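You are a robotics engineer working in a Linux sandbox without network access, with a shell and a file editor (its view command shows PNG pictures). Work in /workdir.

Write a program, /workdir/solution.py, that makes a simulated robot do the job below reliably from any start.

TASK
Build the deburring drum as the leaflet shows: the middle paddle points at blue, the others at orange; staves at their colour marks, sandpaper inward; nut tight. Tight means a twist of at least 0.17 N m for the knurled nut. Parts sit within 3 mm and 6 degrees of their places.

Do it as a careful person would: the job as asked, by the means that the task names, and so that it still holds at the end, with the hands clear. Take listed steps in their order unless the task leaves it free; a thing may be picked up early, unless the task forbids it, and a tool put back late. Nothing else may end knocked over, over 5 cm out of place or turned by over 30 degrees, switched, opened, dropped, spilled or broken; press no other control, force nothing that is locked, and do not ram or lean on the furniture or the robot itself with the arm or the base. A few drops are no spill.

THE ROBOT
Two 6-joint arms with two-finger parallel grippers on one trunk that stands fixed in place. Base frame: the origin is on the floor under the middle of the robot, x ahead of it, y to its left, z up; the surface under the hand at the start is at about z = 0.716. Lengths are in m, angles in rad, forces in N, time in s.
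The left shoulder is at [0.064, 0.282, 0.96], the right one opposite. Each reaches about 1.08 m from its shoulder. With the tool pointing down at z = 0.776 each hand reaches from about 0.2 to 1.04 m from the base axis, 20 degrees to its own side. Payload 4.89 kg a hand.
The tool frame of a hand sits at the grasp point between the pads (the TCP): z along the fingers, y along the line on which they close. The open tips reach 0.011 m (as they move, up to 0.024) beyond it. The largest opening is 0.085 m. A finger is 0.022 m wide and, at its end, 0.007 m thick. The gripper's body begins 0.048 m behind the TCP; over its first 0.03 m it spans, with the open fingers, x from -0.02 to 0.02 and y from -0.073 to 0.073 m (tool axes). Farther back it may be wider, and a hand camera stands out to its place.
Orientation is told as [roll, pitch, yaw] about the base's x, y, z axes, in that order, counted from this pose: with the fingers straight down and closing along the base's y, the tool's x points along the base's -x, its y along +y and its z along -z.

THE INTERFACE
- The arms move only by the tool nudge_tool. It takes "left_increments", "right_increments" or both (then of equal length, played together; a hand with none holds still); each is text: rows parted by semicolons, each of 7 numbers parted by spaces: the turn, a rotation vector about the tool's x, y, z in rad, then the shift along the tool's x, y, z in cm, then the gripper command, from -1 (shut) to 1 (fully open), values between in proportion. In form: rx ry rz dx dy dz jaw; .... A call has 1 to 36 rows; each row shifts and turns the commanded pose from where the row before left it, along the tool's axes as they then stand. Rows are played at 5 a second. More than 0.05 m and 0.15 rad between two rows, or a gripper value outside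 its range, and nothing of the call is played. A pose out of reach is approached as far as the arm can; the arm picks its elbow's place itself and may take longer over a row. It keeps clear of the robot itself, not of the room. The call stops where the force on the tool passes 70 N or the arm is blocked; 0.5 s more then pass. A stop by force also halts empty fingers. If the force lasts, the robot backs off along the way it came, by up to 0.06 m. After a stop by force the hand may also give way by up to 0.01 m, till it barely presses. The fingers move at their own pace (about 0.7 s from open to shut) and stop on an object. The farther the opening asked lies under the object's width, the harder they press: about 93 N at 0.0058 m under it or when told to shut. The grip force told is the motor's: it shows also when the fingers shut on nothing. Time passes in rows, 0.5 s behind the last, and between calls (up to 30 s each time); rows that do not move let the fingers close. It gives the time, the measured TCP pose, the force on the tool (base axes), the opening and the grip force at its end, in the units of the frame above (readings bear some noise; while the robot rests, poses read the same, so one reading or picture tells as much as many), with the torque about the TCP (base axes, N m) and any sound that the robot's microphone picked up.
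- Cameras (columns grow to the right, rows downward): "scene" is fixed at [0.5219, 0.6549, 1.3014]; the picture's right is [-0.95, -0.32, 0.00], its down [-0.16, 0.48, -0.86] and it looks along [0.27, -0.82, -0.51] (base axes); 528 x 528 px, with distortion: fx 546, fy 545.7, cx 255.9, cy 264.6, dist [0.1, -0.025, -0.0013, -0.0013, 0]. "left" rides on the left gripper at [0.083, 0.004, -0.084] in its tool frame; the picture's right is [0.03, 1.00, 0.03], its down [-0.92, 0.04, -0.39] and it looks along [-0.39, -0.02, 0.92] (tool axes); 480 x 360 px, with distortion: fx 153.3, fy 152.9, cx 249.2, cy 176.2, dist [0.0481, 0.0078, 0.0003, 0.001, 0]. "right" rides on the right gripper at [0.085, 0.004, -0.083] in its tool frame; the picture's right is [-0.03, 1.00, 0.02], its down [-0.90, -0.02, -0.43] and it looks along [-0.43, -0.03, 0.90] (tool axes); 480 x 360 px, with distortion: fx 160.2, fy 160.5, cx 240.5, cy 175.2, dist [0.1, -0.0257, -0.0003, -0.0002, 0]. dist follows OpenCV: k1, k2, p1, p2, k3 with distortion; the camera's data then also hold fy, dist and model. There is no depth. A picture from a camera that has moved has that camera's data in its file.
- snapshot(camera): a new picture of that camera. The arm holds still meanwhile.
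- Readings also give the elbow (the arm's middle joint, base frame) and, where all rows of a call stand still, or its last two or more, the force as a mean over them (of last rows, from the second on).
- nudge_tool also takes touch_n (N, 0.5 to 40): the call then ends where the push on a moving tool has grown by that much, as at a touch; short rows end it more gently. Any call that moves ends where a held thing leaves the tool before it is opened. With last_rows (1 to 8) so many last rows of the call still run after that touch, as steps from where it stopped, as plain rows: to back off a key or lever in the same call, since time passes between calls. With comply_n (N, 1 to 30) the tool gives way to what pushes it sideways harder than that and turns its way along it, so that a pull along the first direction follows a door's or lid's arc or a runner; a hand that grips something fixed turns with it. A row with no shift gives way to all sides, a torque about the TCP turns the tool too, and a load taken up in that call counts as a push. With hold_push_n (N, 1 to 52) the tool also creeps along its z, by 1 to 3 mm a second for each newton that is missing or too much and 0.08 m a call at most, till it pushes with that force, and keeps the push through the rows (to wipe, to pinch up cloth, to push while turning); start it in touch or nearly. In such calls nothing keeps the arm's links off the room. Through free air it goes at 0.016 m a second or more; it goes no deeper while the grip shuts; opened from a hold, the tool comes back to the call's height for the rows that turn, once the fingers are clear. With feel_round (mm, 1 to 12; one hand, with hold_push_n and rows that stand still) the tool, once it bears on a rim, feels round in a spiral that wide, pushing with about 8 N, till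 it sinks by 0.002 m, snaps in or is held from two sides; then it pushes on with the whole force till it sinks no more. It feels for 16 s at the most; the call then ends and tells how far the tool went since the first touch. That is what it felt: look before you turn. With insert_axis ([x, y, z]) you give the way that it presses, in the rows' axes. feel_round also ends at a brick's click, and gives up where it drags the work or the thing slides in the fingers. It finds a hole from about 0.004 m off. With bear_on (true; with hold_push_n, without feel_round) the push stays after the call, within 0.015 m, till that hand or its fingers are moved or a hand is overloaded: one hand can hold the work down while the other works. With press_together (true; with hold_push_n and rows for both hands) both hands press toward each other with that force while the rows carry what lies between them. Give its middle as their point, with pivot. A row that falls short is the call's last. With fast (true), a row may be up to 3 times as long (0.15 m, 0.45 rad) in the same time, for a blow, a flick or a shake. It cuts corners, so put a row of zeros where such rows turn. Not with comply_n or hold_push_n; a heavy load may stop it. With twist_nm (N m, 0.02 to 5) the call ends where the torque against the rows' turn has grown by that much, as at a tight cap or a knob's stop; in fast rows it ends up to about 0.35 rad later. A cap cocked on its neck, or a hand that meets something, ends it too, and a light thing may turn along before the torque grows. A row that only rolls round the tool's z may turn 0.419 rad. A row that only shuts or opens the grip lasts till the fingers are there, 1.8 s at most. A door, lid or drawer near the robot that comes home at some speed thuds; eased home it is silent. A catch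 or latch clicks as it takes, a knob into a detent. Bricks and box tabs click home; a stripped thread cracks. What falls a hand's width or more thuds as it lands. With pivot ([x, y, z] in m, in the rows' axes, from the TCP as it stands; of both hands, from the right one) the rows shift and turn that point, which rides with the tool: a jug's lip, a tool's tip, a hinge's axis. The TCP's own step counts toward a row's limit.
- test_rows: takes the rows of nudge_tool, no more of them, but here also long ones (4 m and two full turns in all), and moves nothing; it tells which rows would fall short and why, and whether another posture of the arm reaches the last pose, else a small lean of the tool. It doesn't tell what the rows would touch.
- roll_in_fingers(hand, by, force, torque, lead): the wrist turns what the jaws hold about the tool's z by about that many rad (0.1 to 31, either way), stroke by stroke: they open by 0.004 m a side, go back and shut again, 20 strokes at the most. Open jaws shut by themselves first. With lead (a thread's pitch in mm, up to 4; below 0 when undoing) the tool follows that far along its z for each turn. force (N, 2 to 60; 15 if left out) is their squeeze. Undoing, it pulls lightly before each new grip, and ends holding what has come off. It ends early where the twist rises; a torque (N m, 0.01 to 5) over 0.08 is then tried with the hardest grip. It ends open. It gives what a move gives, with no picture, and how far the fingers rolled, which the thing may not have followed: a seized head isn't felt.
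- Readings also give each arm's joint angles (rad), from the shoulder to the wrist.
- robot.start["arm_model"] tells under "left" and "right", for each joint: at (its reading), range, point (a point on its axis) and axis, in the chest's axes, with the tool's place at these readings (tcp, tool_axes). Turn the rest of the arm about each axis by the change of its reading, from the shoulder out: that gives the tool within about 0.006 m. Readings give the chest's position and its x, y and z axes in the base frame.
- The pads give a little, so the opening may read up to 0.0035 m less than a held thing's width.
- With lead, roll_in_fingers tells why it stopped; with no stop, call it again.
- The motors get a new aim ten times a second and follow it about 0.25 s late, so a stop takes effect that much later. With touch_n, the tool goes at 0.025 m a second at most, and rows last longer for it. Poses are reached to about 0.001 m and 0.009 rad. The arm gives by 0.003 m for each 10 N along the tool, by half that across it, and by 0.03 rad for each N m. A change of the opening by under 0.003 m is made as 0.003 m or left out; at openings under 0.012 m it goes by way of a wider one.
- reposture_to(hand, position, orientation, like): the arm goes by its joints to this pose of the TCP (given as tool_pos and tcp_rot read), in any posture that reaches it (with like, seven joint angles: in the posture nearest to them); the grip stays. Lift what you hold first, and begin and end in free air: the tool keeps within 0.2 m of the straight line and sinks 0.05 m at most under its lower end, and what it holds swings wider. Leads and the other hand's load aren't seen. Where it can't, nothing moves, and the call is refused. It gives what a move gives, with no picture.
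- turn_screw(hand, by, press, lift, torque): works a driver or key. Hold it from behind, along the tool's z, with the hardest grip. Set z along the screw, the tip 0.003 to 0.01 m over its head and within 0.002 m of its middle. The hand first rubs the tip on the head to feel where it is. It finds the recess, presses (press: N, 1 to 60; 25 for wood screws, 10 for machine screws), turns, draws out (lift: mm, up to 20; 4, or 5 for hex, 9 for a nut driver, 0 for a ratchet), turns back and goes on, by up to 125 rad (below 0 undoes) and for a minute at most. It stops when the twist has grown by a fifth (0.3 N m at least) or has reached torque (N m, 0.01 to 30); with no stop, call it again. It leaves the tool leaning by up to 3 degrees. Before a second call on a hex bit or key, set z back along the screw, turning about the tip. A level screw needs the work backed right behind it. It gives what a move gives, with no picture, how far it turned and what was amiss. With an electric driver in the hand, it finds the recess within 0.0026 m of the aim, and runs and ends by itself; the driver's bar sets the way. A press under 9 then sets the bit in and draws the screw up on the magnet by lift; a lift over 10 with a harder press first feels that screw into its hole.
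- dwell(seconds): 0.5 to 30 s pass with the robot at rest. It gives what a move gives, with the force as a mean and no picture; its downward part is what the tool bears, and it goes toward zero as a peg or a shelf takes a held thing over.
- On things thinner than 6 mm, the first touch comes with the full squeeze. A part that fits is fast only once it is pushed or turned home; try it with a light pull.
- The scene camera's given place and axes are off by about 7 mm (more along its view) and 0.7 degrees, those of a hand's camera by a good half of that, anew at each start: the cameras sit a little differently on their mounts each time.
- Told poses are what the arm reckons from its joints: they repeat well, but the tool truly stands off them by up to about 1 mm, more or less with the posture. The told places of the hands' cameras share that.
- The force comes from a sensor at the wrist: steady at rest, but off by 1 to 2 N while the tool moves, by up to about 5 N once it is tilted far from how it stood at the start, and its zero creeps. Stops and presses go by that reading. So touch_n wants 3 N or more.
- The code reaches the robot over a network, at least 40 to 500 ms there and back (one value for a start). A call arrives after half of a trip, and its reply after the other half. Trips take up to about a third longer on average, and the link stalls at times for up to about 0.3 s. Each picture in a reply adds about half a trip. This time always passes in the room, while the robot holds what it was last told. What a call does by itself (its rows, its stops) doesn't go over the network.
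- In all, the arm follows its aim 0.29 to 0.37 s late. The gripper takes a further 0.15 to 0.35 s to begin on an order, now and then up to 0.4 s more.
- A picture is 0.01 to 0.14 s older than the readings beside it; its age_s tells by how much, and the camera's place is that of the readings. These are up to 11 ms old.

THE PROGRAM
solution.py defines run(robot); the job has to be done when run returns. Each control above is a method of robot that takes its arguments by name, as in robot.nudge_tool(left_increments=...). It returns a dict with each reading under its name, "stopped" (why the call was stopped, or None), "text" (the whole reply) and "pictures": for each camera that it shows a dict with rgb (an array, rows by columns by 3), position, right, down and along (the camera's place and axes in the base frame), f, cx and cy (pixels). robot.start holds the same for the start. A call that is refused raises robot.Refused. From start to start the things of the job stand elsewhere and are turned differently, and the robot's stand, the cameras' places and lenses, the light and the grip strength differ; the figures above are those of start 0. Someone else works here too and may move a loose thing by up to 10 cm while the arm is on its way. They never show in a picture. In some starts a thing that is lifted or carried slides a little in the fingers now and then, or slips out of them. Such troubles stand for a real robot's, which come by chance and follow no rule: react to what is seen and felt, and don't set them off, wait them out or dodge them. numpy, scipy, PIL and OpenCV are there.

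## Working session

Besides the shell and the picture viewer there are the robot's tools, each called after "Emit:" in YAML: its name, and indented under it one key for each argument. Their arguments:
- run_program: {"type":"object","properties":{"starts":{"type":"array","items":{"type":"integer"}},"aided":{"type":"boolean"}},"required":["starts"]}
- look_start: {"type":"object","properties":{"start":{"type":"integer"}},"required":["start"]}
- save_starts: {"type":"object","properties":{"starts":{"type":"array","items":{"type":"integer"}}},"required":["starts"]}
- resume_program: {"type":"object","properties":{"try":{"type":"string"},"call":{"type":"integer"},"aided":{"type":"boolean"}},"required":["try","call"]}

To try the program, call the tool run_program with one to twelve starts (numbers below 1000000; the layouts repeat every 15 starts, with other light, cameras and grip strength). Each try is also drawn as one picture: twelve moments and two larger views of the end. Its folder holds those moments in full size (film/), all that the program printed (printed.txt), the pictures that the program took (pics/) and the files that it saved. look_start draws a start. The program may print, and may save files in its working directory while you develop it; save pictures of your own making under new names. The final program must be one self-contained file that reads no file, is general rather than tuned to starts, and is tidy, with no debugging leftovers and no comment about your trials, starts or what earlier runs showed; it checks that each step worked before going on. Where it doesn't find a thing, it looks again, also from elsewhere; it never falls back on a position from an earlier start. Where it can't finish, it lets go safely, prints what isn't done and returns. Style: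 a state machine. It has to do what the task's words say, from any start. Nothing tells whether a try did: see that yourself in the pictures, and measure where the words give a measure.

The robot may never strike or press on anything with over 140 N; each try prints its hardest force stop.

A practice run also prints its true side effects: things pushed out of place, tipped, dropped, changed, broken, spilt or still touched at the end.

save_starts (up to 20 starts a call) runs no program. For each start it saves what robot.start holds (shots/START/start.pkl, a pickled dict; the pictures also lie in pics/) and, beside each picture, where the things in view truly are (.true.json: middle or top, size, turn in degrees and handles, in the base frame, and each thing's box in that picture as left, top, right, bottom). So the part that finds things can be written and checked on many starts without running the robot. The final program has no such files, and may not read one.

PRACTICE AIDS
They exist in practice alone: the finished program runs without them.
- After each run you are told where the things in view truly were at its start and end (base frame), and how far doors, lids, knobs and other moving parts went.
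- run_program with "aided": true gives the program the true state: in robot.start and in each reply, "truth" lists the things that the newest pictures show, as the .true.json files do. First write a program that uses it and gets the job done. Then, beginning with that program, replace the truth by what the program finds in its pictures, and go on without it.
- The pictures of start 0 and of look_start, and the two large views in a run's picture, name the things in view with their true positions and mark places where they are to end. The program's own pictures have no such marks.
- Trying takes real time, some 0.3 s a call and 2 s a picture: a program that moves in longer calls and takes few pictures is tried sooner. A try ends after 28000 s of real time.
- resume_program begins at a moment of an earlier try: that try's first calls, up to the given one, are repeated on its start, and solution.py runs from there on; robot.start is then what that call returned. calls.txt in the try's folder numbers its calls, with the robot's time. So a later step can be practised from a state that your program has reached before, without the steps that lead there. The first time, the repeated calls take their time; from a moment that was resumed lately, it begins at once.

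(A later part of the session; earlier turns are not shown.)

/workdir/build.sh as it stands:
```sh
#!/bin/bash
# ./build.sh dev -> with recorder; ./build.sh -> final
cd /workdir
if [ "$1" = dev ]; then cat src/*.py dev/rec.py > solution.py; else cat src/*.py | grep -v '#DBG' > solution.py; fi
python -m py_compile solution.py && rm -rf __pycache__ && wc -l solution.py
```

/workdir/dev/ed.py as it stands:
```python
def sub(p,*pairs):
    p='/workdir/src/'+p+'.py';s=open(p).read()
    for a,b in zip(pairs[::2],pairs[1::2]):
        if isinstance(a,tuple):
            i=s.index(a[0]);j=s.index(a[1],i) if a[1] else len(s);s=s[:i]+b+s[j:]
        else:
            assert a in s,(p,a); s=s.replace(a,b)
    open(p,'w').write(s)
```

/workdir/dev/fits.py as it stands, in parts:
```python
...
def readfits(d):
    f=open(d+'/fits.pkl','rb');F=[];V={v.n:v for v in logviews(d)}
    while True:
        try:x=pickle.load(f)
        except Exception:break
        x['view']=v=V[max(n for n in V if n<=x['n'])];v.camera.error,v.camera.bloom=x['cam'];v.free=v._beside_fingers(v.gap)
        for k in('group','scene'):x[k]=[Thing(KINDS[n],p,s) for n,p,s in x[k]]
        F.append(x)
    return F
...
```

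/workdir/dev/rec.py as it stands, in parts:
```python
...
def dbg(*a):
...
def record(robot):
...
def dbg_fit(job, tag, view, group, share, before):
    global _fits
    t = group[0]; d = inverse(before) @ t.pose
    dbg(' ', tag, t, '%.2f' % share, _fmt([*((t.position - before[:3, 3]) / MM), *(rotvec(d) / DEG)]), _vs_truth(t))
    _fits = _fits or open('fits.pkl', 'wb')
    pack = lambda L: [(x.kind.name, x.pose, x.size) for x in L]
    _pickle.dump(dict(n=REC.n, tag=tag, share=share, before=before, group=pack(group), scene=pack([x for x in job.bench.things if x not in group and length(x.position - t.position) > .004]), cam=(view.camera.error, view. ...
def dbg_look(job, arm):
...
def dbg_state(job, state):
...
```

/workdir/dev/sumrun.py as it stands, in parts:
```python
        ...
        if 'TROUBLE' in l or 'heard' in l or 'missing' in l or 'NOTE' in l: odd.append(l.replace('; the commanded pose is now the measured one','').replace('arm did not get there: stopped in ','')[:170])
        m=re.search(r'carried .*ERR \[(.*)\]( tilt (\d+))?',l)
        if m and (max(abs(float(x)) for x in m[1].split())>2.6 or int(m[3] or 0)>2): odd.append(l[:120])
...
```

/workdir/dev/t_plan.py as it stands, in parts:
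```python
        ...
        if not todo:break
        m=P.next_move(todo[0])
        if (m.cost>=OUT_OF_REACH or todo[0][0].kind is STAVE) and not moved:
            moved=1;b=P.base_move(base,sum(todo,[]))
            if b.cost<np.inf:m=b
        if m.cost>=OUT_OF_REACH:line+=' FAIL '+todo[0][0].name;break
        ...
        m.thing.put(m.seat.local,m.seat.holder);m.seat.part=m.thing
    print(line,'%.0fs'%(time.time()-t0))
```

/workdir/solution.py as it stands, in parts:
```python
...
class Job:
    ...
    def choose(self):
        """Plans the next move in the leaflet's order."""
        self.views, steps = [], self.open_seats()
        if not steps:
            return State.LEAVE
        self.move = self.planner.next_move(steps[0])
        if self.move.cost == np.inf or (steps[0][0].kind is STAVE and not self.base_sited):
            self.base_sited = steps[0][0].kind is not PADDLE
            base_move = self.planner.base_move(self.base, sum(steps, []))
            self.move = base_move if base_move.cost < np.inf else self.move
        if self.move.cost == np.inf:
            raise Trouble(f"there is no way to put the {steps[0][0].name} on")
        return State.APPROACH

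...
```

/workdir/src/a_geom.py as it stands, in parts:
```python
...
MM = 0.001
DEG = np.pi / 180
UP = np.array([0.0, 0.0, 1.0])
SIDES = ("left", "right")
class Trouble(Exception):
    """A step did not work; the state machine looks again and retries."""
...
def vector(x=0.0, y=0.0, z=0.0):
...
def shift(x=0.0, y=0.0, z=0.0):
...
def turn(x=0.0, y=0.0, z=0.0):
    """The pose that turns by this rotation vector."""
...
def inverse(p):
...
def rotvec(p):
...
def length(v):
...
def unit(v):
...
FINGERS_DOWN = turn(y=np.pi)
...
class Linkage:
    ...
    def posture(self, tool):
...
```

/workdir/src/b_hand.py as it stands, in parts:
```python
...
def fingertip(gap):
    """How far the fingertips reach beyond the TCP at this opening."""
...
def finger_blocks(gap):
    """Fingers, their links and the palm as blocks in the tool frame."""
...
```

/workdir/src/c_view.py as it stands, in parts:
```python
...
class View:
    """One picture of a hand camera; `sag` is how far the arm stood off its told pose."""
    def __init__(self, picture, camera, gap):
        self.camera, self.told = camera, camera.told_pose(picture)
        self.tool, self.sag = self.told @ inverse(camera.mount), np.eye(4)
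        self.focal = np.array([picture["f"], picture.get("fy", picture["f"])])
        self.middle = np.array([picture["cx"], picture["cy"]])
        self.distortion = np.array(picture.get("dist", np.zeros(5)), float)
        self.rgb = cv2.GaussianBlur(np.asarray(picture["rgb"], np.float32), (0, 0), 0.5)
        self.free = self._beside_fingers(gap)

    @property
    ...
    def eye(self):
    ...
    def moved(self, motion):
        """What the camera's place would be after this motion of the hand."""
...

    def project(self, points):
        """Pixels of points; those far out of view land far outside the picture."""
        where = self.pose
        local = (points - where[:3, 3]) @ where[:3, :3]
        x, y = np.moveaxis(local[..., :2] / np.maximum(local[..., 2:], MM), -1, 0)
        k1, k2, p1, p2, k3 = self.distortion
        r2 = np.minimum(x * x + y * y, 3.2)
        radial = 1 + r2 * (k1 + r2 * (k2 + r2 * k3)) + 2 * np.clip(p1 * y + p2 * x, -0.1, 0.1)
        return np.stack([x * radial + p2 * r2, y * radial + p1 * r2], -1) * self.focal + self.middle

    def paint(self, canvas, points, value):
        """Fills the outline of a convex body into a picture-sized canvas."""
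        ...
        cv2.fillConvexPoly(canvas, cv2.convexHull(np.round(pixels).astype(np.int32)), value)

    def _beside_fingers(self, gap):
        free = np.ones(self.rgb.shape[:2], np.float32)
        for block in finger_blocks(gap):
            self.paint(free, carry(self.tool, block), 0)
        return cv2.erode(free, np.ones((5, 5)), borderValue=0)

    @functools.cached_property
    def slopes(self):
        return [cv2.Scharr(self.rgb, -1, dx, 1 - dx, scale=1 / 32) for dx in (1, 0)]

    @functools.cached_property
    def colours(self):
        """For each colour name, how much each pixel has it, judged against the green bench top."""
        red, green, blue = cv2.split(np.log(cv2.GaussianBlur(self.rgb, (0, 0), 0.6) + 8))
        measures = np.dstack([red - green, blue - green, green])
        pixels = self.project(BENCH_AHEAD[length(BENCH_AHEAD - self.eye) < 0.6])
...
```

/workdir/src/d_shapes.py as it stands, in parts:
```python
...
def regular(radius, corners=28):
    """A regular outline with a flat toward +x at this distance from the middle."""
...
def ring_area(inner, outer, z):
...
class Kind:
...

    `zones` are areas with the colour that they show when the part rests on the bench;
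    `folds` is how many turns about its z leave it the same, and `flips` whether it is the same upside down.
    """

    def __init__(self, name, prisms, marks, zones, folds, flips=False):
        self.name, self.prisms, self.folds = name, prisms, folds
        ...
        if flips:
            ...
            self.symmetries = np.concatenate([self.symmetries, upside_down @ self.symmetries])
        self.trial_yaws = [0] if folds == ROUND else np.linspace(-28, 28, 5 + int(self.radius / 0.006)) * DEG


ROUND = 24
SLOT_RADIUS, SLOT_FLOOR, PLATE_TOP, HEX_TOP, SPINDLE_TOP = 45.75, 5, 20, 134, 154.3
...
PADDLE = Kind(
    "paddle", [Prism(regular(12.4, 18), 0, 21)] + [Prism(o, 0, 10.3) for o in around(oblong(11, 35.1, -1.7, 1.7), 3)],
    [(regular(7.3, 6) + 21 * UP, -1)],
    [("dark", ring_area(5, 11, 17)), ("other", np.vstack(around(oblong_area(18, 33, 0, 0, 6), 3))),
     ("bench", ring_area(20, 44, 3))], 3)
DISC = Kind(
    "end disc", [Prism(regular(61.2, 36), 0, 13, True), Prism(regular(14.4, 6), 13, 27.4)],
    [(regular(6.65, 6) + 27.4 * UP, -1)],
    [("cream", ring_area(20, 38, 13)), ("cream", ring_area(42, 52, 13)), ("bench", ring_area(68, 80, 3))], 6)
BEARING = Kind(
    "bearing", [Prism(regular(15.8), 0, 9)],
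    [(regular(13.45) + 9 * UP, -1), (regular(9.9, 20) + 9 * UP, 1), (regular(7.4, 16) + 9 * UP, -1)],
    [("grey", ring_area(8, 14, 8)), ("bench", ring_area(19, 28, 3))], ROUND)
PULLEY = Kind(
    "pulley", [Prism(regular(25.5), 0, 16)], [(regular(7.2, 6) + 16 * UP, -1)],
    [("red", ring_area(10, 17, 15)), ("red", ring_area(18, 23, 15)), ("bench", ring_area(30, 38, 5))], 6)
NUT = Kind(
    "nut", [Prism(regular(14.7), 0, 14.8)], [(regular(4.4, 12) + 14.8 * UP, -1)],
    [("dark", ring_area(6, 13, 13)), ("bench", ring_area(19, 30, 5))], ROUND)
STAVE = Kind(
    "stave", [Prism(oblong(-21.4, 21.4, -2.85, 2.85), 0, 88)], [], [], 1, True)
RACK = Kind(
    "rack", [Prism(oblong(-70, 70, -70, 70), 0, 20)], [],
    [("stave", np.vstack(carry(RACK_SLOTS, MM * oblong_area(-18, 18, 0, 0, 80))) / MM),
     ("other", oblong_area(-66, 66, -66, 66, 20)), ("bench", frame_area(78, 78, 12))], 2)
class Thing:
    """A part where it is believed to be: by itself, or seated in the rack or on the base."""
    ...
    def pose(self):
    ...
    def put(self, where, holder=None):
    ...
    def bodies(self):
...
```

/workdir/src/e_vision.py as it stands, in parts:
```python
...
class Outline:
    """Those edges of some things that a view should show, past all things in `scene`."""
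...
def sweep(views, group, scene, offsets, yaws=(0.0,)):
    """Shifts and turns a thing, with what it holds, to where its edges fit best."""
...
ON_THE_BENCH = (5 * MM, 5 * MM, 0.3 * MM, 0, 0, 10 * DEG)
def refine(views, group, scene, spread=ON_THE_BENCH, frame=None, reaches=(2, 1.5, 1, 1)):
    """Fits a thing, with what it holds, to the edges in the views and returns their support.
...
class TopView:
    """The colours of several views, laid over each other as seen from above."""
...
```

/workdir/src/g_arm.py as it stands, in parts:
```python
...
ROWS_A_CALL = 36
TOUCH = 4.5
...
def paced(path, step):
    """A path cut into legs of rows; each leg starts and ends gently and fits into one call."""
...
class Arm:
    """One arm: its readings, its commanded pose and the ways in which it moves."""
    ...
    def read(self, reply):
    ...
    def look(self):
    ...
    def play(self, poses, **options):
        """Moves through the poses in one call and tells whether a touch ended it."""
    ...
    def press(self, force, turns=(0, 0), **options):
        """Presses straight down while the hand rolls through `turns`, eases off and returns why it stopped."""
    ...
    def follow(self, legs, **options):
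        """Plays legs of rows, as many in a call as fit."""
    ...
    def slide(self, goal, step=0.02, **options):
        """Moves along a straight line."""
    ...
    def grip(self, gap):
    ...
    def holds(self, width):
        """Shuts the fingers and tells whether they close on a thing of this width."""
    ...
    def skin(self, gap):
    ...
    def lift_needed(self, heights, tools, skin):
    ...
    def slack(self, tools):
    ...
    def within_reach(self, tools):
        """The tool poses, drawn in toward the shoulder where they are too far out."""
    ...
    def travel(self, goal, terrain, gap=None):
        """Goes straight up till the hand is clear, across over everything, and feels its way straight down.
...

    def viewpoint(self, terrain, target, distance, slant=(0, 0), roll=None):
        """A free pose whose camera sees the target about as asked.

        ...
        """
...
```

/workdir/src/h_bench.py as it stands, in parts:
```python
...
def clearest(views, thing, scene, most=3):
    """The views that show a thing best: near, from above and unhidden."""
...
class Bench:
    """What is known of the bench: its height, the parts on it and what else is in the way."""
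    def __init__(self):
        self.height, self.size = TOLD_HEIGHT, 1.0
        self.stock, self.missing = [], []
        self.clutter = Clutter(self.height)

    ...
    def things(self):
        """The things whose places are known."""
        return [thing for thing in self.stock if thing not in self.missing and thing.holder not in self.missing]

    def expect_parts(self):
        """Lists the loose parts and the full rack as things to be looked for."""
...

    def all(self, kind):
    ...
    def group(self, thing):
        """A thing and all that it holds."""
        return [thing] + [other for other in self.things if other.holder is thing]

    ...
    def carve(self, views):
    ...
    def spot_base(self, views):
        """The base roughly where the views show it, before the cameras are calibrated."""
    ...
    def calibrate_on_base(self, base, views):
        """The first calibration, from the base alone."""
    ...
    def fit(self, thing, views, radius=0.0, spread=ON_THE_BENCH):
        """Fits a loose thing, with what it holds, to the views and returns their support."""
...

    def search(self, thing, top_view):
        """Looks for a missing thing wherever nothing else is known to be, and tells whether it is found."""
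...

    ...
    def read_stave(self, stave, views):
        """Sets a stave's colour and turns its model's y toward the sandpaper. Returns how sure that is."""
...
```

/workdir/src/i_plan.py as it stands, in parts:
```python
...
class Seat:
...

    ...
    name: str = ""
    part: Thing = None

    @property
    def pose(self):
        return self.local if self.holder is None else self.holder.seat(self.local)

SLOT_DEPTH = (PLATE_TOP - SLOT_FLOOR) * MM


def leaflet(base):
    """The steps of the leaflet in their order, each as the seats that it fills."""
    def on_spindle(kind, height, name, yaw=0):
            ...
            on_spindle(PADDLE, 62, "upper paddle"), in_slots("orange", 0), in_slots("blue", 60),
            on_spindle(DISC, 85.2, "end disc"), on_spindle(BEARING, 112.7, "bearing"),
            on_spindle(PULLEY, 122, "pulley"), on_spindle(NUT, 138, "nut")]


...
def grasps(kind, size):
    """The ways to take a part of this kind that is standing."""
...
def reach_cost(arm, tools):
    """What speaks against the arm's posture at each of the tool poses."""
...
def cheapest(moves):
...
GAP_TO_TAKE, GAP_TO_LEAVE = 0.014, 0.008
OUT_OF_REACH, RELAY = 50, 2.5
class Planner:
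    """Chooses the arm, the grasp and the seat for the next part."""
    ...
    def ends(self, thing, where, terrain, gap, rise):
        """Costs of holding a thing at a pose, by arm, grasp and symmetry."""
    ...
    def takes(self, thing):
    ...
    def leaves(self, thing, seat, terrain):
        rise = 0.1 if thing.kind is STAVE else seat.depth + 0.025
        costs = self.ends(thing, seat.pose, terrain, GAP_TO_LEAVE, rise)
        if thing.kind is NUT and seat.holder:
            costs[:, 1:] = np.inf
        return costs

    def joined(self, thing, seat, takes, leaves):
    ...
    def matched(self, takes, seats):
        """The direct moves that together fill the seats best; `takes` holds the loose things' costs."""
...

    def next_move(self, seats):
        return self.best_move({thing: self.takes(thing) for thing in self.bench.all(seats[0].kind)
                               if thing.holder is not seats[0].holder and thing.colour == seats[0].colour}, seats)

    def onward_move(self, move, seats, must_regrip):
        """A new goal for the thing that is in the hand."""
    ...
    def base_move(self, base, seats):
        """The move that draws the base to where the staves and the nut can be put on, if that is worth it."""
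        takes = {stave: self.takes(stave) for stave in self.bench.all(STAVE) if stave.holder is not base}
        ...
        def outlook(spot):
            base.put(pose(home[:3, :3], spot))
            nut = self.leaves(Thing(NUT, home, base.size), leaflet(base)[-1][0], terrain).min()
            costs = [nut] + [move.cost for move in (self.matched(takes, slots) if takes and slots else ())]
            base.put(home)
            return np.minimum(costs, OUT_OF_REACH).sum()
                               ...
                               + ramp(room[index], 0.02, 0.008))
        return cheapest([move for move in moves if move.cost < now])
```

```bash
cd /workdir && export OMP_NUM_THREADS=1 OPENBLAS_NUM_THREADS=1 && cat > src/j_job.py <<'E'


# ------------------------------------------------------------------ the job

class State(enum.Enum):
    SURVEY = enum.auto()
    CALIBRATE = enum.auto()
    FIND = enum.auto()
    READ_STAVES = enum.auto()
    CHOOSE = enum.auto()
    APPROACH = enum.auto()
    GRASP = enum.auto()
    CARRY = enum.auto()
    INSERT = enum.auto()
    RELEASE = enum.auto()
    CHECK = enum.auto()
    TIGHTEN = enum.auto()
    RECOVER = enum.auto()
    LEAVE = enum.auto()
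    DONE = enum.auto()


MOST_TROUBLES, MOST_MOVES, MOST_TRIES = 7, 45, 3
ABOVE_PARTS, ABOVE_STAVES = 0.19, 0.125
LOOKOUTS = [(0.82, 0.13), (0.82, -0.13), (0.75, -0.35), (0.62, -0.1), (0.65, 0.15), (0.8, 0.38)]
NUDGE, PUSH, HOLD_DOWN = 10, 12, 32
SNUG, TIGHT = 0.07, 0.27
PAST_THE_RIM = {PADDLE: 0.014, STAVE: 0.009, DISC: 0.005, BEARING: 0.01, PULLEY: 0.008, NUT: 0.004}
MOST_OFFSET, MOST_TURN = 0.004, 3.5 * DEG


def standoff(tool):
    """The pose from which the camera has a clear view of where the fingers are at this pose."""
    return shift(z=0.03) @ tool @ shift(z=-0.03)


class Job:
    """The state machine; each state is a method that returns the next state.

    `hold` is the tool's pose in the frame of the thing in the hand, or None while the hands are empty;
    `troubles` counts what has gone wrong since a part was last put on.
    """

    def __init__(self, robot):
        self.robot, self.bench = robot, Bench()
        self.arms = [Arm(robot, side) for side in SIDES]
        self.out = set(self.arms)
        self.views = [View(robot.start["pictures"][arm.side], arm.camera, arm.gap) for arm in self.arms]
        self.base = self.planner = self.move = self.hold = None
        self.steps, self.base_sited, self.nut_tight = [], False, False
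        self.troubles = self.moves = 0

    def run(self):
        state = State.SURVEY
        while state is not State.DONE:
            try:
                dbg_state(self, state)  #DBG
                state = getattr(self, state.name.lower())()
            except (Trouble, self.robot.Refused) as trouble:
                print(f"{state.name}: {trouble}")
                dbg("TROUBLE", trouble)  #DBG
                self.troubles += 1
                if state is State.LEAVE:
                    break
                state = State.RECOVER if self.troubles < MOST_TROUBLES else State.LEAVE
        self.report()

    # Helpers

    def use(self, arm):
        """Sends the other arm out of the way."""
        for other in self.out - {arm}:
            other.travel(other.rest, self.bench.terrain(floor=ABOVE_PARTS))
        self.out = {arm}

    def nearest_arm(self, position):
        return min(self.arms, key=lambda arm: length(position - arm.linkage.root) - 0.1 * (arm in self.out))

    def look_at(self, arm, target, distance, slant=(0, 0), roll=None):
        """Takes a picture of a place; a hand that holds something does so itself."""
        arm = arm if self.hold is None else self.move.arm
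        self.use(arm)
        terrain = self.bench.terrain(floor=ABOVE_PARTS if self.base not in self.bench.things else ABOVE_STAVES)
        arm.travel(arm.viewpoint(terrain, target, distance, slant, roll), terrain)
        self.views.append(self.past_load(arm.look()))
        if self.planner is None:
            self.bench.clutter.carve(self.views[-1], [])
        return self.views[-1]

    def past_load(self, view):
        """The view without what the held thing covers."""
        if self.hold is None:
            return view
        self.move.thing.put(view.tool @ inverse(self.hold))
        return view.behind([body for thing in self.bench.group(self.move.thing) for body in thing.bodies()])

    def open_seats(self):
        """The seats that are still empty, step by step."""
        steps = [[seat for seat in step if seat.part is None] for step in self.steps]
        return [step for step in steps if step]

    def locate(self, thing, view, spread=ON_THE_BENCH):
        """Fits a loose thing to a new view; raises Trouble if it isn't about where it was."""
        before = thing.local
        share = self.bench.fit(thing, [view], spread=spread)
        if share < 0.7:
            first, thing.local = (share, thing.local), before
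            second = self.bench.fit(thing, [view], 0.008, spread) - 0.1, thing.local
            share, thing.local = max(first, second, key=lambda fit: fit[0])
        dbg_fit(self, "locate", view, self.bench.group(thing), share, before)  #DBG
        if share < 0.5:
            thing.local = before
            raise Trouble(f"the {thing} is not where it was")

    def measure_hold(self, view, drops, spread):
        """Fits the thing in the hand, which may have turned and sunk by any of the `drops`, to a view."""
        thing, scene = self.move.thing, self.bench.things
        expected, fits = view.tool @ inverse(self.hold), []
        for swept in (False, True):
            thing.put(expected)
            if swept:
                sweep([view], [thing], scene, vector(z=-drops), thing.kind.slips)
            fits.append((refine([view], [thing], scene, spread, thing.pose) - 0.08 * swept, thing.pose))
        share, where = max(fits, key=lambda fit: fit[0])
        thing.put(where if share > 0.4 else expected)
        dbg_fit(self, "held", view, [thing], share, expected)  #DBG
        self.hold = inverse(thing.pose) @ view.tool

    def target(self):
        """The tool pose at which the held thing sits in its seat."""
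        move = self.move
        return move.seat.pose @ move.left @ inverse(move.taken) @ self.hold

    def peek(self, holder, view):
        """A view of the holder: this one, or one from a little aside if the held thing hides too much."""
        def shown(motion):
            return len(Outline(view.moved(motion), self.bench.group(holder), self.bench.things).points)

        if shown(np.eye(4)) >= 60:
            return view
        arm, hover = self.move.arm, self.move.arm.aim
        asides = shift(*np.vstack([regular(0.07, 12), regular(0.12, 12)]).T) @ shift(z=0.01)
        lift = arm.lift_needed(self.bench.terrain().roomy, asides @ hover, np.vstack([arm.skin(arm.gap), arm.load]))
        arm.slide(max(asides[(arm.slack(asides @ hover) > 0) & (lift < 0)], key=shown, default=np.eye(4)) @ hover)
        view = self.past_load(arm.look())
        arm.slide(hover)
        return view

    def lower(self, goal, depth):
        """Feels straight down toward the goal and returns how far above it the hand stops."""
        arm = self.move.arm
        high = arm.aim[2, 3] - goal[2, 3]
        heights = np.minimum([high, depth + 0.008, max(depth - 0.026, 0.008), 0.008, -0.009], high)
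        stops = shift(z=heights - high) @ arm.aim
        arm.follow([leg for k, step in enumerate((0.005, 0.0015, 0.004, 0.0012))
                    for leg in paced(stops[k:k + 2], step)], touch_n=NUDGE)
        dbg("try high %.1f" % ((arm.tool[2, 3] - goal[2, 3]) / MM), (arm.tool - goal)[:2, 3] / MM, arm.force)  #DBG
        return arm.tool[2, 3] - goal[2, 3]

    def let_go(self):
        arm = self.move.arm
        self.hold, self.bench.held, arm.load = None, None, np.zeros((0, 3))
        arm.grip(max(arm.gap, self.move.grasp.width) + GAP_TO_LEAVE)

    def back_off(self, arm):
        """Lifts the open hand off a part and looks down at it."""
        arm.slide(shift(z=0.025) @ arm.aim, 0.005)
        arm.slide(arm.within_reach(shift(z=[0.03]) @ arm.aim)[0], 0.01)
        return arm.look()

    def inspect(self, seat, view):
        """Measures how a part sits in its seat on the base and notes whether that will do."""
        where = self.bench.measure_seated(seat.part, view)
        off = inverse(seat.pose) @ where
        seat.askew = length(off[:3, 3]) > MOST_OFFSET or length(rotvec(off)) > MOST_TURN
        if seat.askew:
            seat.part.put(seat.local @ off, seat.holder)
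            dbg("NOTE askew", seat.name)  #DBG

    # States

    def survey(self):
        """Finds the base from high above."""
        self.bench.stock, self.bench.missing, self.base = [], [], None
        self.bench.carve(self.views)
        self.views = [] if self.troubles else self.views
        for x, y in LOOKOUTS:
            arm = self.arms[y < 0]
            self.look_at(arm, vector(x, y, self.bench.height), 0.38, roll=2.6 * arm.outward)
            self.base = self.bench.spot_base(self.views)
            if self.base:
                self.bench.stock = [self.base]
                return State.CALIBRATE
        raise Trouble("the base is nowhere to be seen")

    def calibrate(self):
        """Looks at the base from all round with both cameras."""
        middle = self.base.position + PLATE_TOP * MM * UP
        for arm in self.arms:
            ahead = unit((middle - arm.linkage.root)[:2])
            aside = arm.outward * ahead @ [[0, 1], [-1, 0]]
            for x, y, distance, slant, roll in (
                    (0, 0.18, 0.34, 0.2 * aside, 2.4), (0, 0, 0.27, 0.55 * aside, 1.3), (0, 0, 0.25, -0.65 * ahead, 0),
                    (0, 0, 0.27, -0.5 * aside - 0.1 * ahead, -1.3), (0, 0, 0.26, 0.1 * ahead, -2.6),
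                    (-0.1, 0.2, 0.27, -0.3 * ahead, -1.5)):
                self.look_at(arm, middle + (x, arm.outward * y, 0), distance, slant, arm.outward * roll)
        self.bench.calibrate_on_base(self.base, self.views)
        self.bench.expect_parts()
        self.steps = leaflet(self.base)
        return State.FIND

    def find(self):
        """Finds the loose parts, with more pictures if some are missing."""
        bench = self.bench
        for x, y in LOOKOUTS:
            top_view = TopView(self.views, bench.height)
            if all([bench.search(thing, top_view) for thing in list(bench.missing)]):
                return State.CHOOSE if self.planner else State.READ_STAVES
            self.look_at(self.arms[y < 0], vector(x, y, bench.height), 0.28)
        raise Trouble("not found: " + ", ".join(map(str, bench.missing)))

    def read_staves(self):
        """Looks at the staves from both sides to tell their colours and sandpaper faces."""
        bench, rack = self.bench, self.bench.all(RACK)[0]
        middle = rack.position + 0.07 * UP
        for slant in ((0, 0.55), (0, -0.55), (0.3, 0.45), (-0.3, -0.45), (-0.3, 0.45), (0.3, -0.45)):
            self.locate(rack, self.look_at(self.nearest_arm(middle), middle, 0.22, rack.pose[:2, :2] @ slant))
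            sureness = min([bench.read_stave(stave, self.views) for stave in bench.all(STAVE)])
            if sureness > 3 and sum(stave.colour == "blue" for stave in bench.all(STAVE)) == 3:
                bench.calibrate(self.views)
                bench.carve(self.views)
                self.planner = Planner(bench, self.arms)
                return State.CHOOSE
        raise Trouble("the staves' faces can't be told apart")

    def choose(self):
        """Plans the next move in the leaflet's order."""
        self.views, steps, self.moves = [], self.open_seats(), self.moves + 1
        if self.nut_tight or self.moves > MOST_MOVES:
            return State.LEAVE
        if not steps:
            return State.TIGHTEN
        if self.hold is not None:
            if self.move.thing is not self.base:
                move = self.planner.onward_move(self.move, steps[0], self.troubles > 1)
                self.move = move if move.cost < np.inf else self.move
            return State.CARRY
        move = self.planner.next_move(steps[0])
        if move.cost > OUT_OF_REACH or (steps[0][0].kind is STAVE and not self.base_sited):
            self.base_sited = steps[0][0].kind is not PADDLE
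            move = self.planner.base_move(self.base, sum(steps, [])) or move
        if move.cost > OUT_OF_REACH and move.thing is not self.base:
            raise Trouble(f"there is no way to put the {steps[0][0].name} on")
        self.move = move
        return State.APPROACH

    def approach(self):
        """Brings the open hand near the thing and looks where exactly it lies."""
        move, arm, thing = self.move, self.move.arm, self.move.thing
        self.use(arm)
        arm.travel(standoff(thing.pose @ move.taken @ move.grasp.tool), self.bench.terrain(),
                   move.grasp.width + GAP_TO_TAKE)
        self.locate(thing.holder or thing, arm.look())
        return State.GRASP

    def grasp(self):
        """Closes the fingers on the thing, measures how it sits in them and lifts it."""
        move, arm, thing = self.move, self.move.arm, self.move.thing
        planned = move.taken @ move.grasp.tool
        goal = thing.pose @ planned
        if arm.follow(paced([arm.aim, shift(z=0.025) @ goal], 0.005) + paced([shift(z=0.025) @ goal, goal], 0.003),
                      touch_n=TOUCH) and arm.tool[2, 3] > goal[2, 3] + 0.002:
            raise Trouble(f"the fingers met something above the {thing}")
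        if not arm.holds(move.grasp.width):
            raise Trouble(f"the fingers did not close on the {thing}")
        self.hold, self.bench.held = planned @ shift(*(inverse(goal) @ arm.tool)[:3, 3] * (1, 0, 1)), thing
        free_yaw = 4 * DEG * (len(thing.kind.slips) > 1)
        spread = (0.5 * MM, 0, 0, 0, 0, 0) if thing.kind is STAVE else (0.6 * MM, 0.6 * MM, 0.3 * MM, 0, 0, free_yaw)
        self.measure_hold(arm.look(), np.zeros(1), spread)
        arm.load = carry(inverse(arm.tool), np.vstack(thing.bodies() + [thing.position]))
        arm.slide(shift(z=0.03) @ arm.aim, 0.006)
        return State.CARRY

    def carry(self):
        """Takes the thing to just above its seat and looks at both."""
        move, arm, thing, holder = self.move, self.move.arm, self.move.thing, self.move.seat.holder
        above = 0.1 if thing.kind is STAVE else thing.size * move.seat.depth + 0.018
        arm.travel(shift(z=above) @ self.target(), self.bench.terrain())
        view = arm.look()
        free_yaw = 4 * DEG * (len(thing.kind.slips) > 1)
        self.measure_hold(view, MM * np.arange(10), (0.2 * MM, 0.2 * MM * (thing.kind is not STAVE), 0.3 * MM, 0, 0, free_yaw))
        if holder:
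            self.locate(holder, self.peek(holder, self.past_load(view)), (2 * MM, 2 * MM, 0.3 * MM, 0, 0, 3 * DEG))
        return State.INSERT

    def insert(self):
        """Lowers the thing by touch, feeling round for the opening where it catches."""
        move, arm, thing = self.move, self.move.arm, self.move.thing
        goal, depth, reaches = self.target(), thing.size * move.seat.depth, [3, 3, 5]
        arm.slide(shift(z=arm.aim[2, 3] - goal[2, 3]) @ goal, 0.003)
        while self.lower(goal, depth) > (PAST_THE_RIM[thing.kind] if move.seat.holder else 0.015):
            if not reaches or not move.seat.holder:
                raise Trouble(f"the {thing} does not go in")
            arm.press(PUSH, feel_round=reaches.pop(0), insert_axis=list(-arm.aim[2, :3]))
            dbg("felt", (arm.tool - goal)[:3, 3] / MM, rotvec(arm.tool @ inverse(goal)) / DEG, arm.force)  #DBG
            if not arm.holds(move.grasp.width):
                raise Trouble(f"the {thing} slipped out of the fingers")
        if arm.tool[2, 3] < goal[2, 3] - 0.0075:
            raise Trouble(f"nothing bears the {thing} in its seat")
        return State.RELEASE

    def release(self):
        seat = self.move.seat
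        self.move.thing.put(seat.local, seat.holder)
        seat.part, seat.tries = self.move.thing, seat.tries + 1
        self.let_go()
        return State.CHECK

    def check(self):
        """Looks whether the thing sits as it should, and has it put in anew if it doesn't."""
        seat, thing, view = self.move.seat, self.move.thing, self.back_off(self.move.arm)
        self.locate(seat.holder or thing, view)
        if seat.holder is self.base:
            self.troubles = 0
            self.inspect(seat, view)
        if seat.askew and seat.tries < MOST_TRIES:
            move = self.planner.matched({thing: self.planner.takes(thing)}, [seat])[0]
            if move.cost < np.inf:
                self.move, seat.part = move, None
                return State.APPROACH
        return State.CHOOSE

    def tighten(self):
        """Runs the nut down stroke by stroke, then tightens it while pressing the base onto the bench."""
        seat = self.steps[-1][0]
        width, sunk = grasps(NUT, self.base.size)[0].width, shift(z=-NUT_TRAVEL)
        arm = self.arms[self.planner.wrench_costs(self.base).argmin()]
        self.use(arm)
        terrain = self.bench.terrain(self.bench.group(self.base)[:0])
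        arm.travel(standoff(arm.wound_up(nut_grip(self.base))), terrain, width + GAP_TO_TAKE)
        self.locate(self.base, arm.look())
        start, push = arm.wound_up(nut_grip(self.base)), TOUCH
        if arm.slide(start, 0.004, touch_n=TOUCH):
            raise Trouble("the fingers met something above the nut")
        for stroke in range(20):
            if not arm.holds(width):
                raise Trouble("the fingers did not close on the nut")
            firm = push > TOUCH
            turns = np.arange(0, 2 * arm.linkage.most_roll - 0.3, 0.08 if firm else 0.3)
            stop = arm.press(push, np.r_[np.zeros(5 if firm else 1), turns][:ROWS_A_CALL], twist_nm=TIGHT if firm else SNUG)
            dbg("stroke", stroke, push, stop[30:50], arm.twist, arm.force, (arm.tool - start)[:3, 3] / MM)  #DBG
            dbg_look(self, arm)  #DBG
            self.nut_tight = firm and "torque grew" in stop
            arm.grip(width + GAP_TO_TAKE)
            if self.nut_tight:
                seat.local = seat.part.local = sunk @ seat.local
                view = self.back_off(arm)
                self.bench.fit(self.base, [view], 0.008)
                self.inspect(seat, view)
                return State.LEAVE
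            if stop or firm or stroke > 10:
                push = np.clip(push + 5, HOLD_DOWN, 50)
            arm.play(start @ turn(z=np.linspace(np.ptp(arm.linkage.posture(np.stack([start, arm.aim]))[:, 5]), 0, 17)))
        raise Trouble("the nut does not get tight")

    def recover(self):
        """Backs off, with the thing if it is still in the hand, and looks again where everything is."""
        if self.move is None:
            self.planner = None
            return State.SURVEY
        arm, thing, bench = next(iter(self.out)), self.move.thing, self.bench
        if self.hold is not None and not arm.holds(self.move.grasp.width):
            thing.put(arm.tool @ inverse(self.hold))
            bench.missing.append(thing)
            self.let_go()
        elif self.hold is None and arm.jaws == 0:
            arm.grip(arm.gap + GAP_TO_LEAVE)
        self.views, spot = [], vector(*arm.tool[:2, 3], bench.height)
        self.look_at(arm, spot, 0.3)
        self.look_at(arm, spot, 0.25, (-0.5, 0))
        if thing.kind is STAVE and thing in bench.missing:  #DBG
            self.look_at(arm, spot, 0.25, (-0.1, 0.5))  #DBG
            self.look_at(arm, spot, 0.25, (-0.1, -0.5))  #DBG
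        bench.review(self.views)
        dbg("missing", [str(thing) for thing in bench.missing])  #DBG
        return State.FIND

    def leave(self):
        """Sets down what is still held and takes both hands away."""
        if self.hold is not None:
            arm = self.move.arm
            arm.slide(shift(z=self.bench.height - arm.aim[2, 3]) @ arm.aim, 0.003, touch_n=TOUCH)
            self.let_go()
        for arm in self.out:
            if arm.jaws == 0:
                arm.grip(arm.gap + GAP_TO_LEAVE)
        self.use(None)
        return State.DONE

    def report(self):
        seats = sum(self.steps, [])
        faults = [f"the {seat.name} is not on" for seat in seats if seat.part is None]
        faults += [f"the {seat.name} may sit off its place" for seat in seats if seat.part and seat.askew]
        faults += [] if self.nut_tight else ["the nut is not tight"]
        if not seats:
            print("Not done: nothing is built, because the parts were not found.")
        else:
            print("Not done: " + "; ".join(faults) + "." if faults else "The drum is built and its nut is tight.")


def run(robot):
    robot = record(robot)  #DBG
    Job(robot).run()
    print(' ' * 3000)  #DBG
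E
cat > /tmp/e.py <<'E'
exec(open('/workdir/dev/ed.py').read())
sub('j_job','''        terrain = self.bench.terrain(self.bench.group(self.base)[:0])
        arm.travel(standoff(arm.wound_up(nut_grip(self.base))), terrain, width + GAP_TO_TAKE)''',
'''        arm.travel(standoff(arm.wound_up(nut_grip(self.base))), self.bench.terrain(), width + GAP_TO_TAKE)''')
sub('c_view','''    def project(self, points):''','''    def behind(self, bodies):
        """The view without what these convex bodies cover."""
        view, clear = copy.copy(self), np.ones_like(self.free)
        for body in bodies:
            self.paint(clear, body, 0)
        view.free = self.free * cv2.erode(clear, np.ones((5, 5)), borderValue=0)
        return view

    def project(self, points):''',
('    def _beside_fingers','    @functools.cached_property\n    def slopes'),'',
'        self.free = self._beside_fingers(gap)\n','''        self.free = np.ones(self.rgb.shape[:2], np.float32)
        self.free = self.behind([carry(self.tool, block) for block in finger_blocks(gap)]).free
''')
sub('d_shapes',
'''    def __init__(self, name, prisms, marks, zones, folds, flips=False):''','''    def __init__(self, name, prisms, marks, zones, folds, flips=False, play=0):''',
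'''it is the same upside down.''','''it is the same upside down;
    `play` is how far it can turn by itself in the fingers or on the spindle, in degrees.''',
'''        self.trial_yaws''','''        self.slips = np.arange(-play, play + 1, 2) * DEG
        self.trial_yaws''',
'ring_area(20, 44, 3))], 3)','ring_area(20, 44, 3))], 3, play=16)',
'ring_area(30, 38, 5))], 6)','ring_area(30, 38, 5))],\n    6, play=10)')
sub('g_arm','''    def viewpoint(''','''    def wound_up(self, position):
        """The pose with the fingers straight down at a position from which the hand can roll farthest clockwise."""
        tool = shift(*position) @ FINGERS_DOWN
        return tool @ turn(z=self.linkage.posture(tool)[5] - self.linkage.most_roll + 0.15)

    def viewpoint(''')
sub('h_bench','self.stock, self.missing = [], []','self.stock, self.missing, self.held = [], [], None',
('        """The things whose places','    def expect_parts'),'''        """The things that rest at known places."""
        return [thing for thing in self.stock if (thing.holder or thing) not in self.missing + [self.held]]

''','[other for other in self.things if other.holder is thing]','[other for other in self.stock if other.holder is thing]',
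'    def search(self','''    def measure_seated(self, thing, view):
        """The pose at which a view shows a part that has been put on the base."""
        scene, fits = [other for other in self.things if other is not thing], []
        spread = (0.5 * MM, 0.5 * MM, MM, 0, 0, 8 * DEG * (thing.kind.folds != ROUND))
        spread = (MM, MM, MM, 3 * DEG, DEG, DEG) if thing.kind is STAVE else spread
        for swept in (False, True):
            trial = Thing(thing.kind, thing.pose, thing.size)
            if swept:
                sweep([view], [trial], scene, vector(z=MM * np.arange(10)), thing.kind.slips)
            fits.append((refine([view], [trial], scene, spread, trial.pose) - 0.08 * swept, trial.pose))
        share, where = max(fits, key=lambda fit: fit[0])
        dbg_fit(self, "seated", view, [Thing(thing.kind, where, thing.size)], share, thing.pose)  #DBG
        return where if share > 0.45 else thing.pose

    def review(self, views):
        """Fits the loose things to new views and lists those as missing that are no longer there."""
        for thing in [thing for thing in self.things if thing.holder is None]:
            before, best = thing.local, clearest(views, thing, [other for other in self.things
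                                                                if other not in self.group(thing)])
            if best and self.fit(thing, best) < 0.5:
                thing.put(before)
                self.missing.append(thing)

    def search(self''')
sub('i_plan','''    part: Thing = None
''','''    part: Thing = None
    tries: int = 0
    askew: bool = False
''','SLOT_DEPTH = (PLATE_TOP - SLOT_FLOOR) * MM\n','SLOT_DEPTH = (PLATE_TOP - SLOT_FLOOR) * MM\nNUT_TRAVEL = 7.5 * MM\n',
'on_spindle(DISC, 85.2, "end disc"), on_spindle(BEARING, 112.7, "bearing")','on_spindle(DISC, 85.5, "end disc"), on_spindle(BEARING, 113, "bearing")',
'''on_spindle(NUT, 138, "nut")]
''','''on_spindle(NUT, 146, "nut")]


def nut_grip(base):
    """Where the TCP is when the fingers turn the nut, clear of the pulley."""
    return base.position + (base.size * 0.144 + fingertip(0.03)) * UP
''',
'''        costs = self.ends(thing, seat.pose, terrain, GAP_TO_LEAVE, rise)
        if thing.kind is NUT and seat.holder:
            costs[:, 1:] = np.inf
        return costs
''','''        return self.ends(thing, seat.pose, terrain, GAP_TO_LEAVE, rise)

    def wrench_costs(self, base):
        """What speaks against turning the nut, for each arm."""
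        tools = shift(*nut_grip(base)) @ shift(z=[0, 0.03]) @ FINGERS_DOWN
        return np.array([reach_cost(arm, tools).max() for arm in self.arms])
''',
'''            nut = self.leaves(Thing(NUT, home, base.size), leaflet(base)[-1][0], terrain).min()
            costs = [nut] + [move.cost for move in (self.matched(takes, slots) if takes and slots else ())]
''','''            costs = [move.cost for move in (self.matched(takes, slots) if takes and slots else ())]
            costs.append(self.wrench_costs(base).min())
''',
'return cheapest([move for move in moves if move.cost < now])','return cheapest(moves) if cheapest(moves).cost < now else None',
'can be put on, if that is worth it."""','can be put on; None if it doesn\'t pay."""',
'''                               if thing.holder is not seats[0].holder and thing.colour == seats[0].colour}, seats)''',
'''                               if thing not in placed and thing.colour == seats[0].colour}, seats)''',
'def next_move(self, seats):','def next_move(self, seats, placed):')
sub('j_job','self.planner.next_move(steps[0])','self.planner.next_move(steps[0], [seat.part for step in self.steps for seat in step])')
E
python /tmp/e.py; sed -i 's/P.next_move(todo\[0\])/P.next_move(todo[0],[s.part for st in steps for s in st])/; s/if b.cost<np.inf:m=b/m=b or m/' dev/t_plan.py; sed -i 's/;v.free=v._beside_fingers(v.gap)//' dev/fits.py; sed -i 's/for x in job.bench.things if/for x in getattr(job, "bench", job).things if/' dev/rec.py
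python - <<'E'
s=open('/workdir/dev/sumrun.py').read()
s=s.replace("r'carried .*ERR","r'(?:held|seated) .*ERR")
s=s.replace("    print(line","""        m=re.search(r'held .*? \\[(.*?)\\]',l)
        if m and max(abs(float(x)) for x in m[1].split())>2.6 and l[:120] not in odd: odd.append(l[:120])
    print(line""")
open('/workdir/dev/sumrun.py','w').write(s)
E
./build.sh dev; python dev/t_plan.py
```

```text
1902 solution.py
20 ddR+45:0.8 ddL+35:0.4 ddL+35:0.4 BASE(7)L+15:8.4 taL+38:0.5 taL+38:0.6 taL+46:0.8 taL+38:0.5 taL+38:0.5 taL+38:1.0 diR-30:0.8 riR+30:0.3 llL+15:0.1 nR+30:0.3 5s
21 ddR+52:0.8 ddR+35:0.4 ddR+35:0.4 taL+30:0.3 taL+30:0.4 taR+38:0.6 taL+30:0.3 taL+38:0.5 taR+38:0.6 diR+0:0.0 riR+0:0.0 llR+0:0.0 nR+0:0.0 3s
22 ddR+52:0.9 ddR+35:0.4 ddR+35:0.4 taL+25:0.2 taR+30:0.3 taR+30:0.4 taR+25:0.2 taL+25:0.2 taR+30:0.4 diR+0:0.0 riR+0:0.0 llR+0:0.0 nR+0:0.0 3s
23 ddL+45:0.7 ddL+35:0.4 ddL+35:0.4 BASE(4)L+15:8.3 taL+38:0.5 taL+38:0.6 taL+38:0.8 taL+38:0.5 taL+38:0.5 taL+38:1.7 diR+30:0.4 riR+45:1.5 llL+15:0.1 nR+15:0.1 5s
24 ddR+35:0.4 ddR+35:0.4 ddL+45:0.7 BASE(3)R+0:9.4 taR+46:0.8 taR-38:1.3 taR+25:1.5 taR+38:0.5 taR+46:0.7 taR+25:1.2 diR+0:0.0 riR+0:0.0 llR+0:0.0 nR+0:0.0 5s
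25 ddL+35:0.4 ddL+35:0.4 ddR+35:0.4 BASE(6)L-15:10.4 taL+46:0.8 taL+46:0.8 taL-38:1.3 taL+46:0.8 taR+46:0.8 taL+25:1.6 diR-15:0.4 riL+15:0.1 llL+15:0.1 nL+15:0.1 5s
26 ddL+45:0.7 ddL+35:0.4 ddL+35:0.4 taL-38:1.3 taL+25:1.4 taR+46:1.9 taL+46:0.8 taL+38:0.9 taL-30:1.8 diR+15:0.1 riR+15:0.1 llR+15:0.1 nR+15:0.1 2s
27 ddL+45:0.6 ddL+35:0.4 ddL+35:0.4 taL+38:0.6 taL+46:0.8 taL-38:1.3 taL+46:0.8 taL+25:1.2 taL-30:1.8 diL+15:0.1 riL+0:0.0 llL+0:0.0 nL+30:0.3 2s
28 ddR+35:0.4 ddR+35:0.4 ddR+35:0.4 taR+38:0.7 taL+38:0.7 taL+38:0.8 taL+38:0.5 taL+38:0.5 taR+25:1.8 diR+0:0.0 riR+0:0.0 llR+0:0.0 nR+0:0.0 3s
29 ddR+52:0.9 ddR+35:0.4 ddR+35:0.4 BASE(4)R+15:10.3 taR+38:0.6 taL+38:0.6 taL+25:1.2 taL+38:0.6 taL-30:1.8 taL+20:3.3 taR+38:0.6 diR+15:0.1 riR+15:0.1 llR+15:0.1 nR+15:0.1 5s
30 ddL+35:0.5 ddR+35:0.4 ddR+35:0.4 taL+46:1.0 taL-38:1.3 taL+46:1.5 taL+46:0.8 taL+46:1.3 taR+30:1.5 diR+15:0.1 riL+30:0.3 llR+45:1.7 nR+15:0.1 2s
31 ddR+52:1.0 ddR+35:0.5 ddL+35:0.7 BASE(9)R+15:11.2 taL+38:0.5 taL+38:1.1 taL+25:1.7 taL+38:0.5 taL+25:1.3 taL+25:1.3 diR+0:0.0 riL+0:0.0 llR+0:0.0 nR+0:0.0 5s
34 ddL+52:0.9 ddL+35:0.4 ddL+35:0.4 taL+38:0.6 taL+38:0.6 taL-38:1.2 taL+38:0.6 taL+38:0.6 taL-30:1.8 diL+15:0.1 riL+0:0.1 llL+30:0.3 nL+15:0.1 2s
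```

```bash
cd /workdir && cat > /tmp/e.py <<'E'
exec(open('/workdir/dev/ed.py').read())
sub('j_job','''        thing, scene = self.move.thing, self.bench.things
''','''        thing, group, scene = self.move.thing, self.bench.group(self.move.thing), self.bench.things
''','sweep([view], [thing], scene, vector(z=-drops)','sweep([view], group, scene, vector(z=-drops)',
'refine([view], [thing], scene, spread, thing.pose) - 0.08','refine([view], group, scene, spread, thing.pose) - 0.08')
E
python /tmp/e.py; ./build.sh dev
```

```text
1902 solution.py
```

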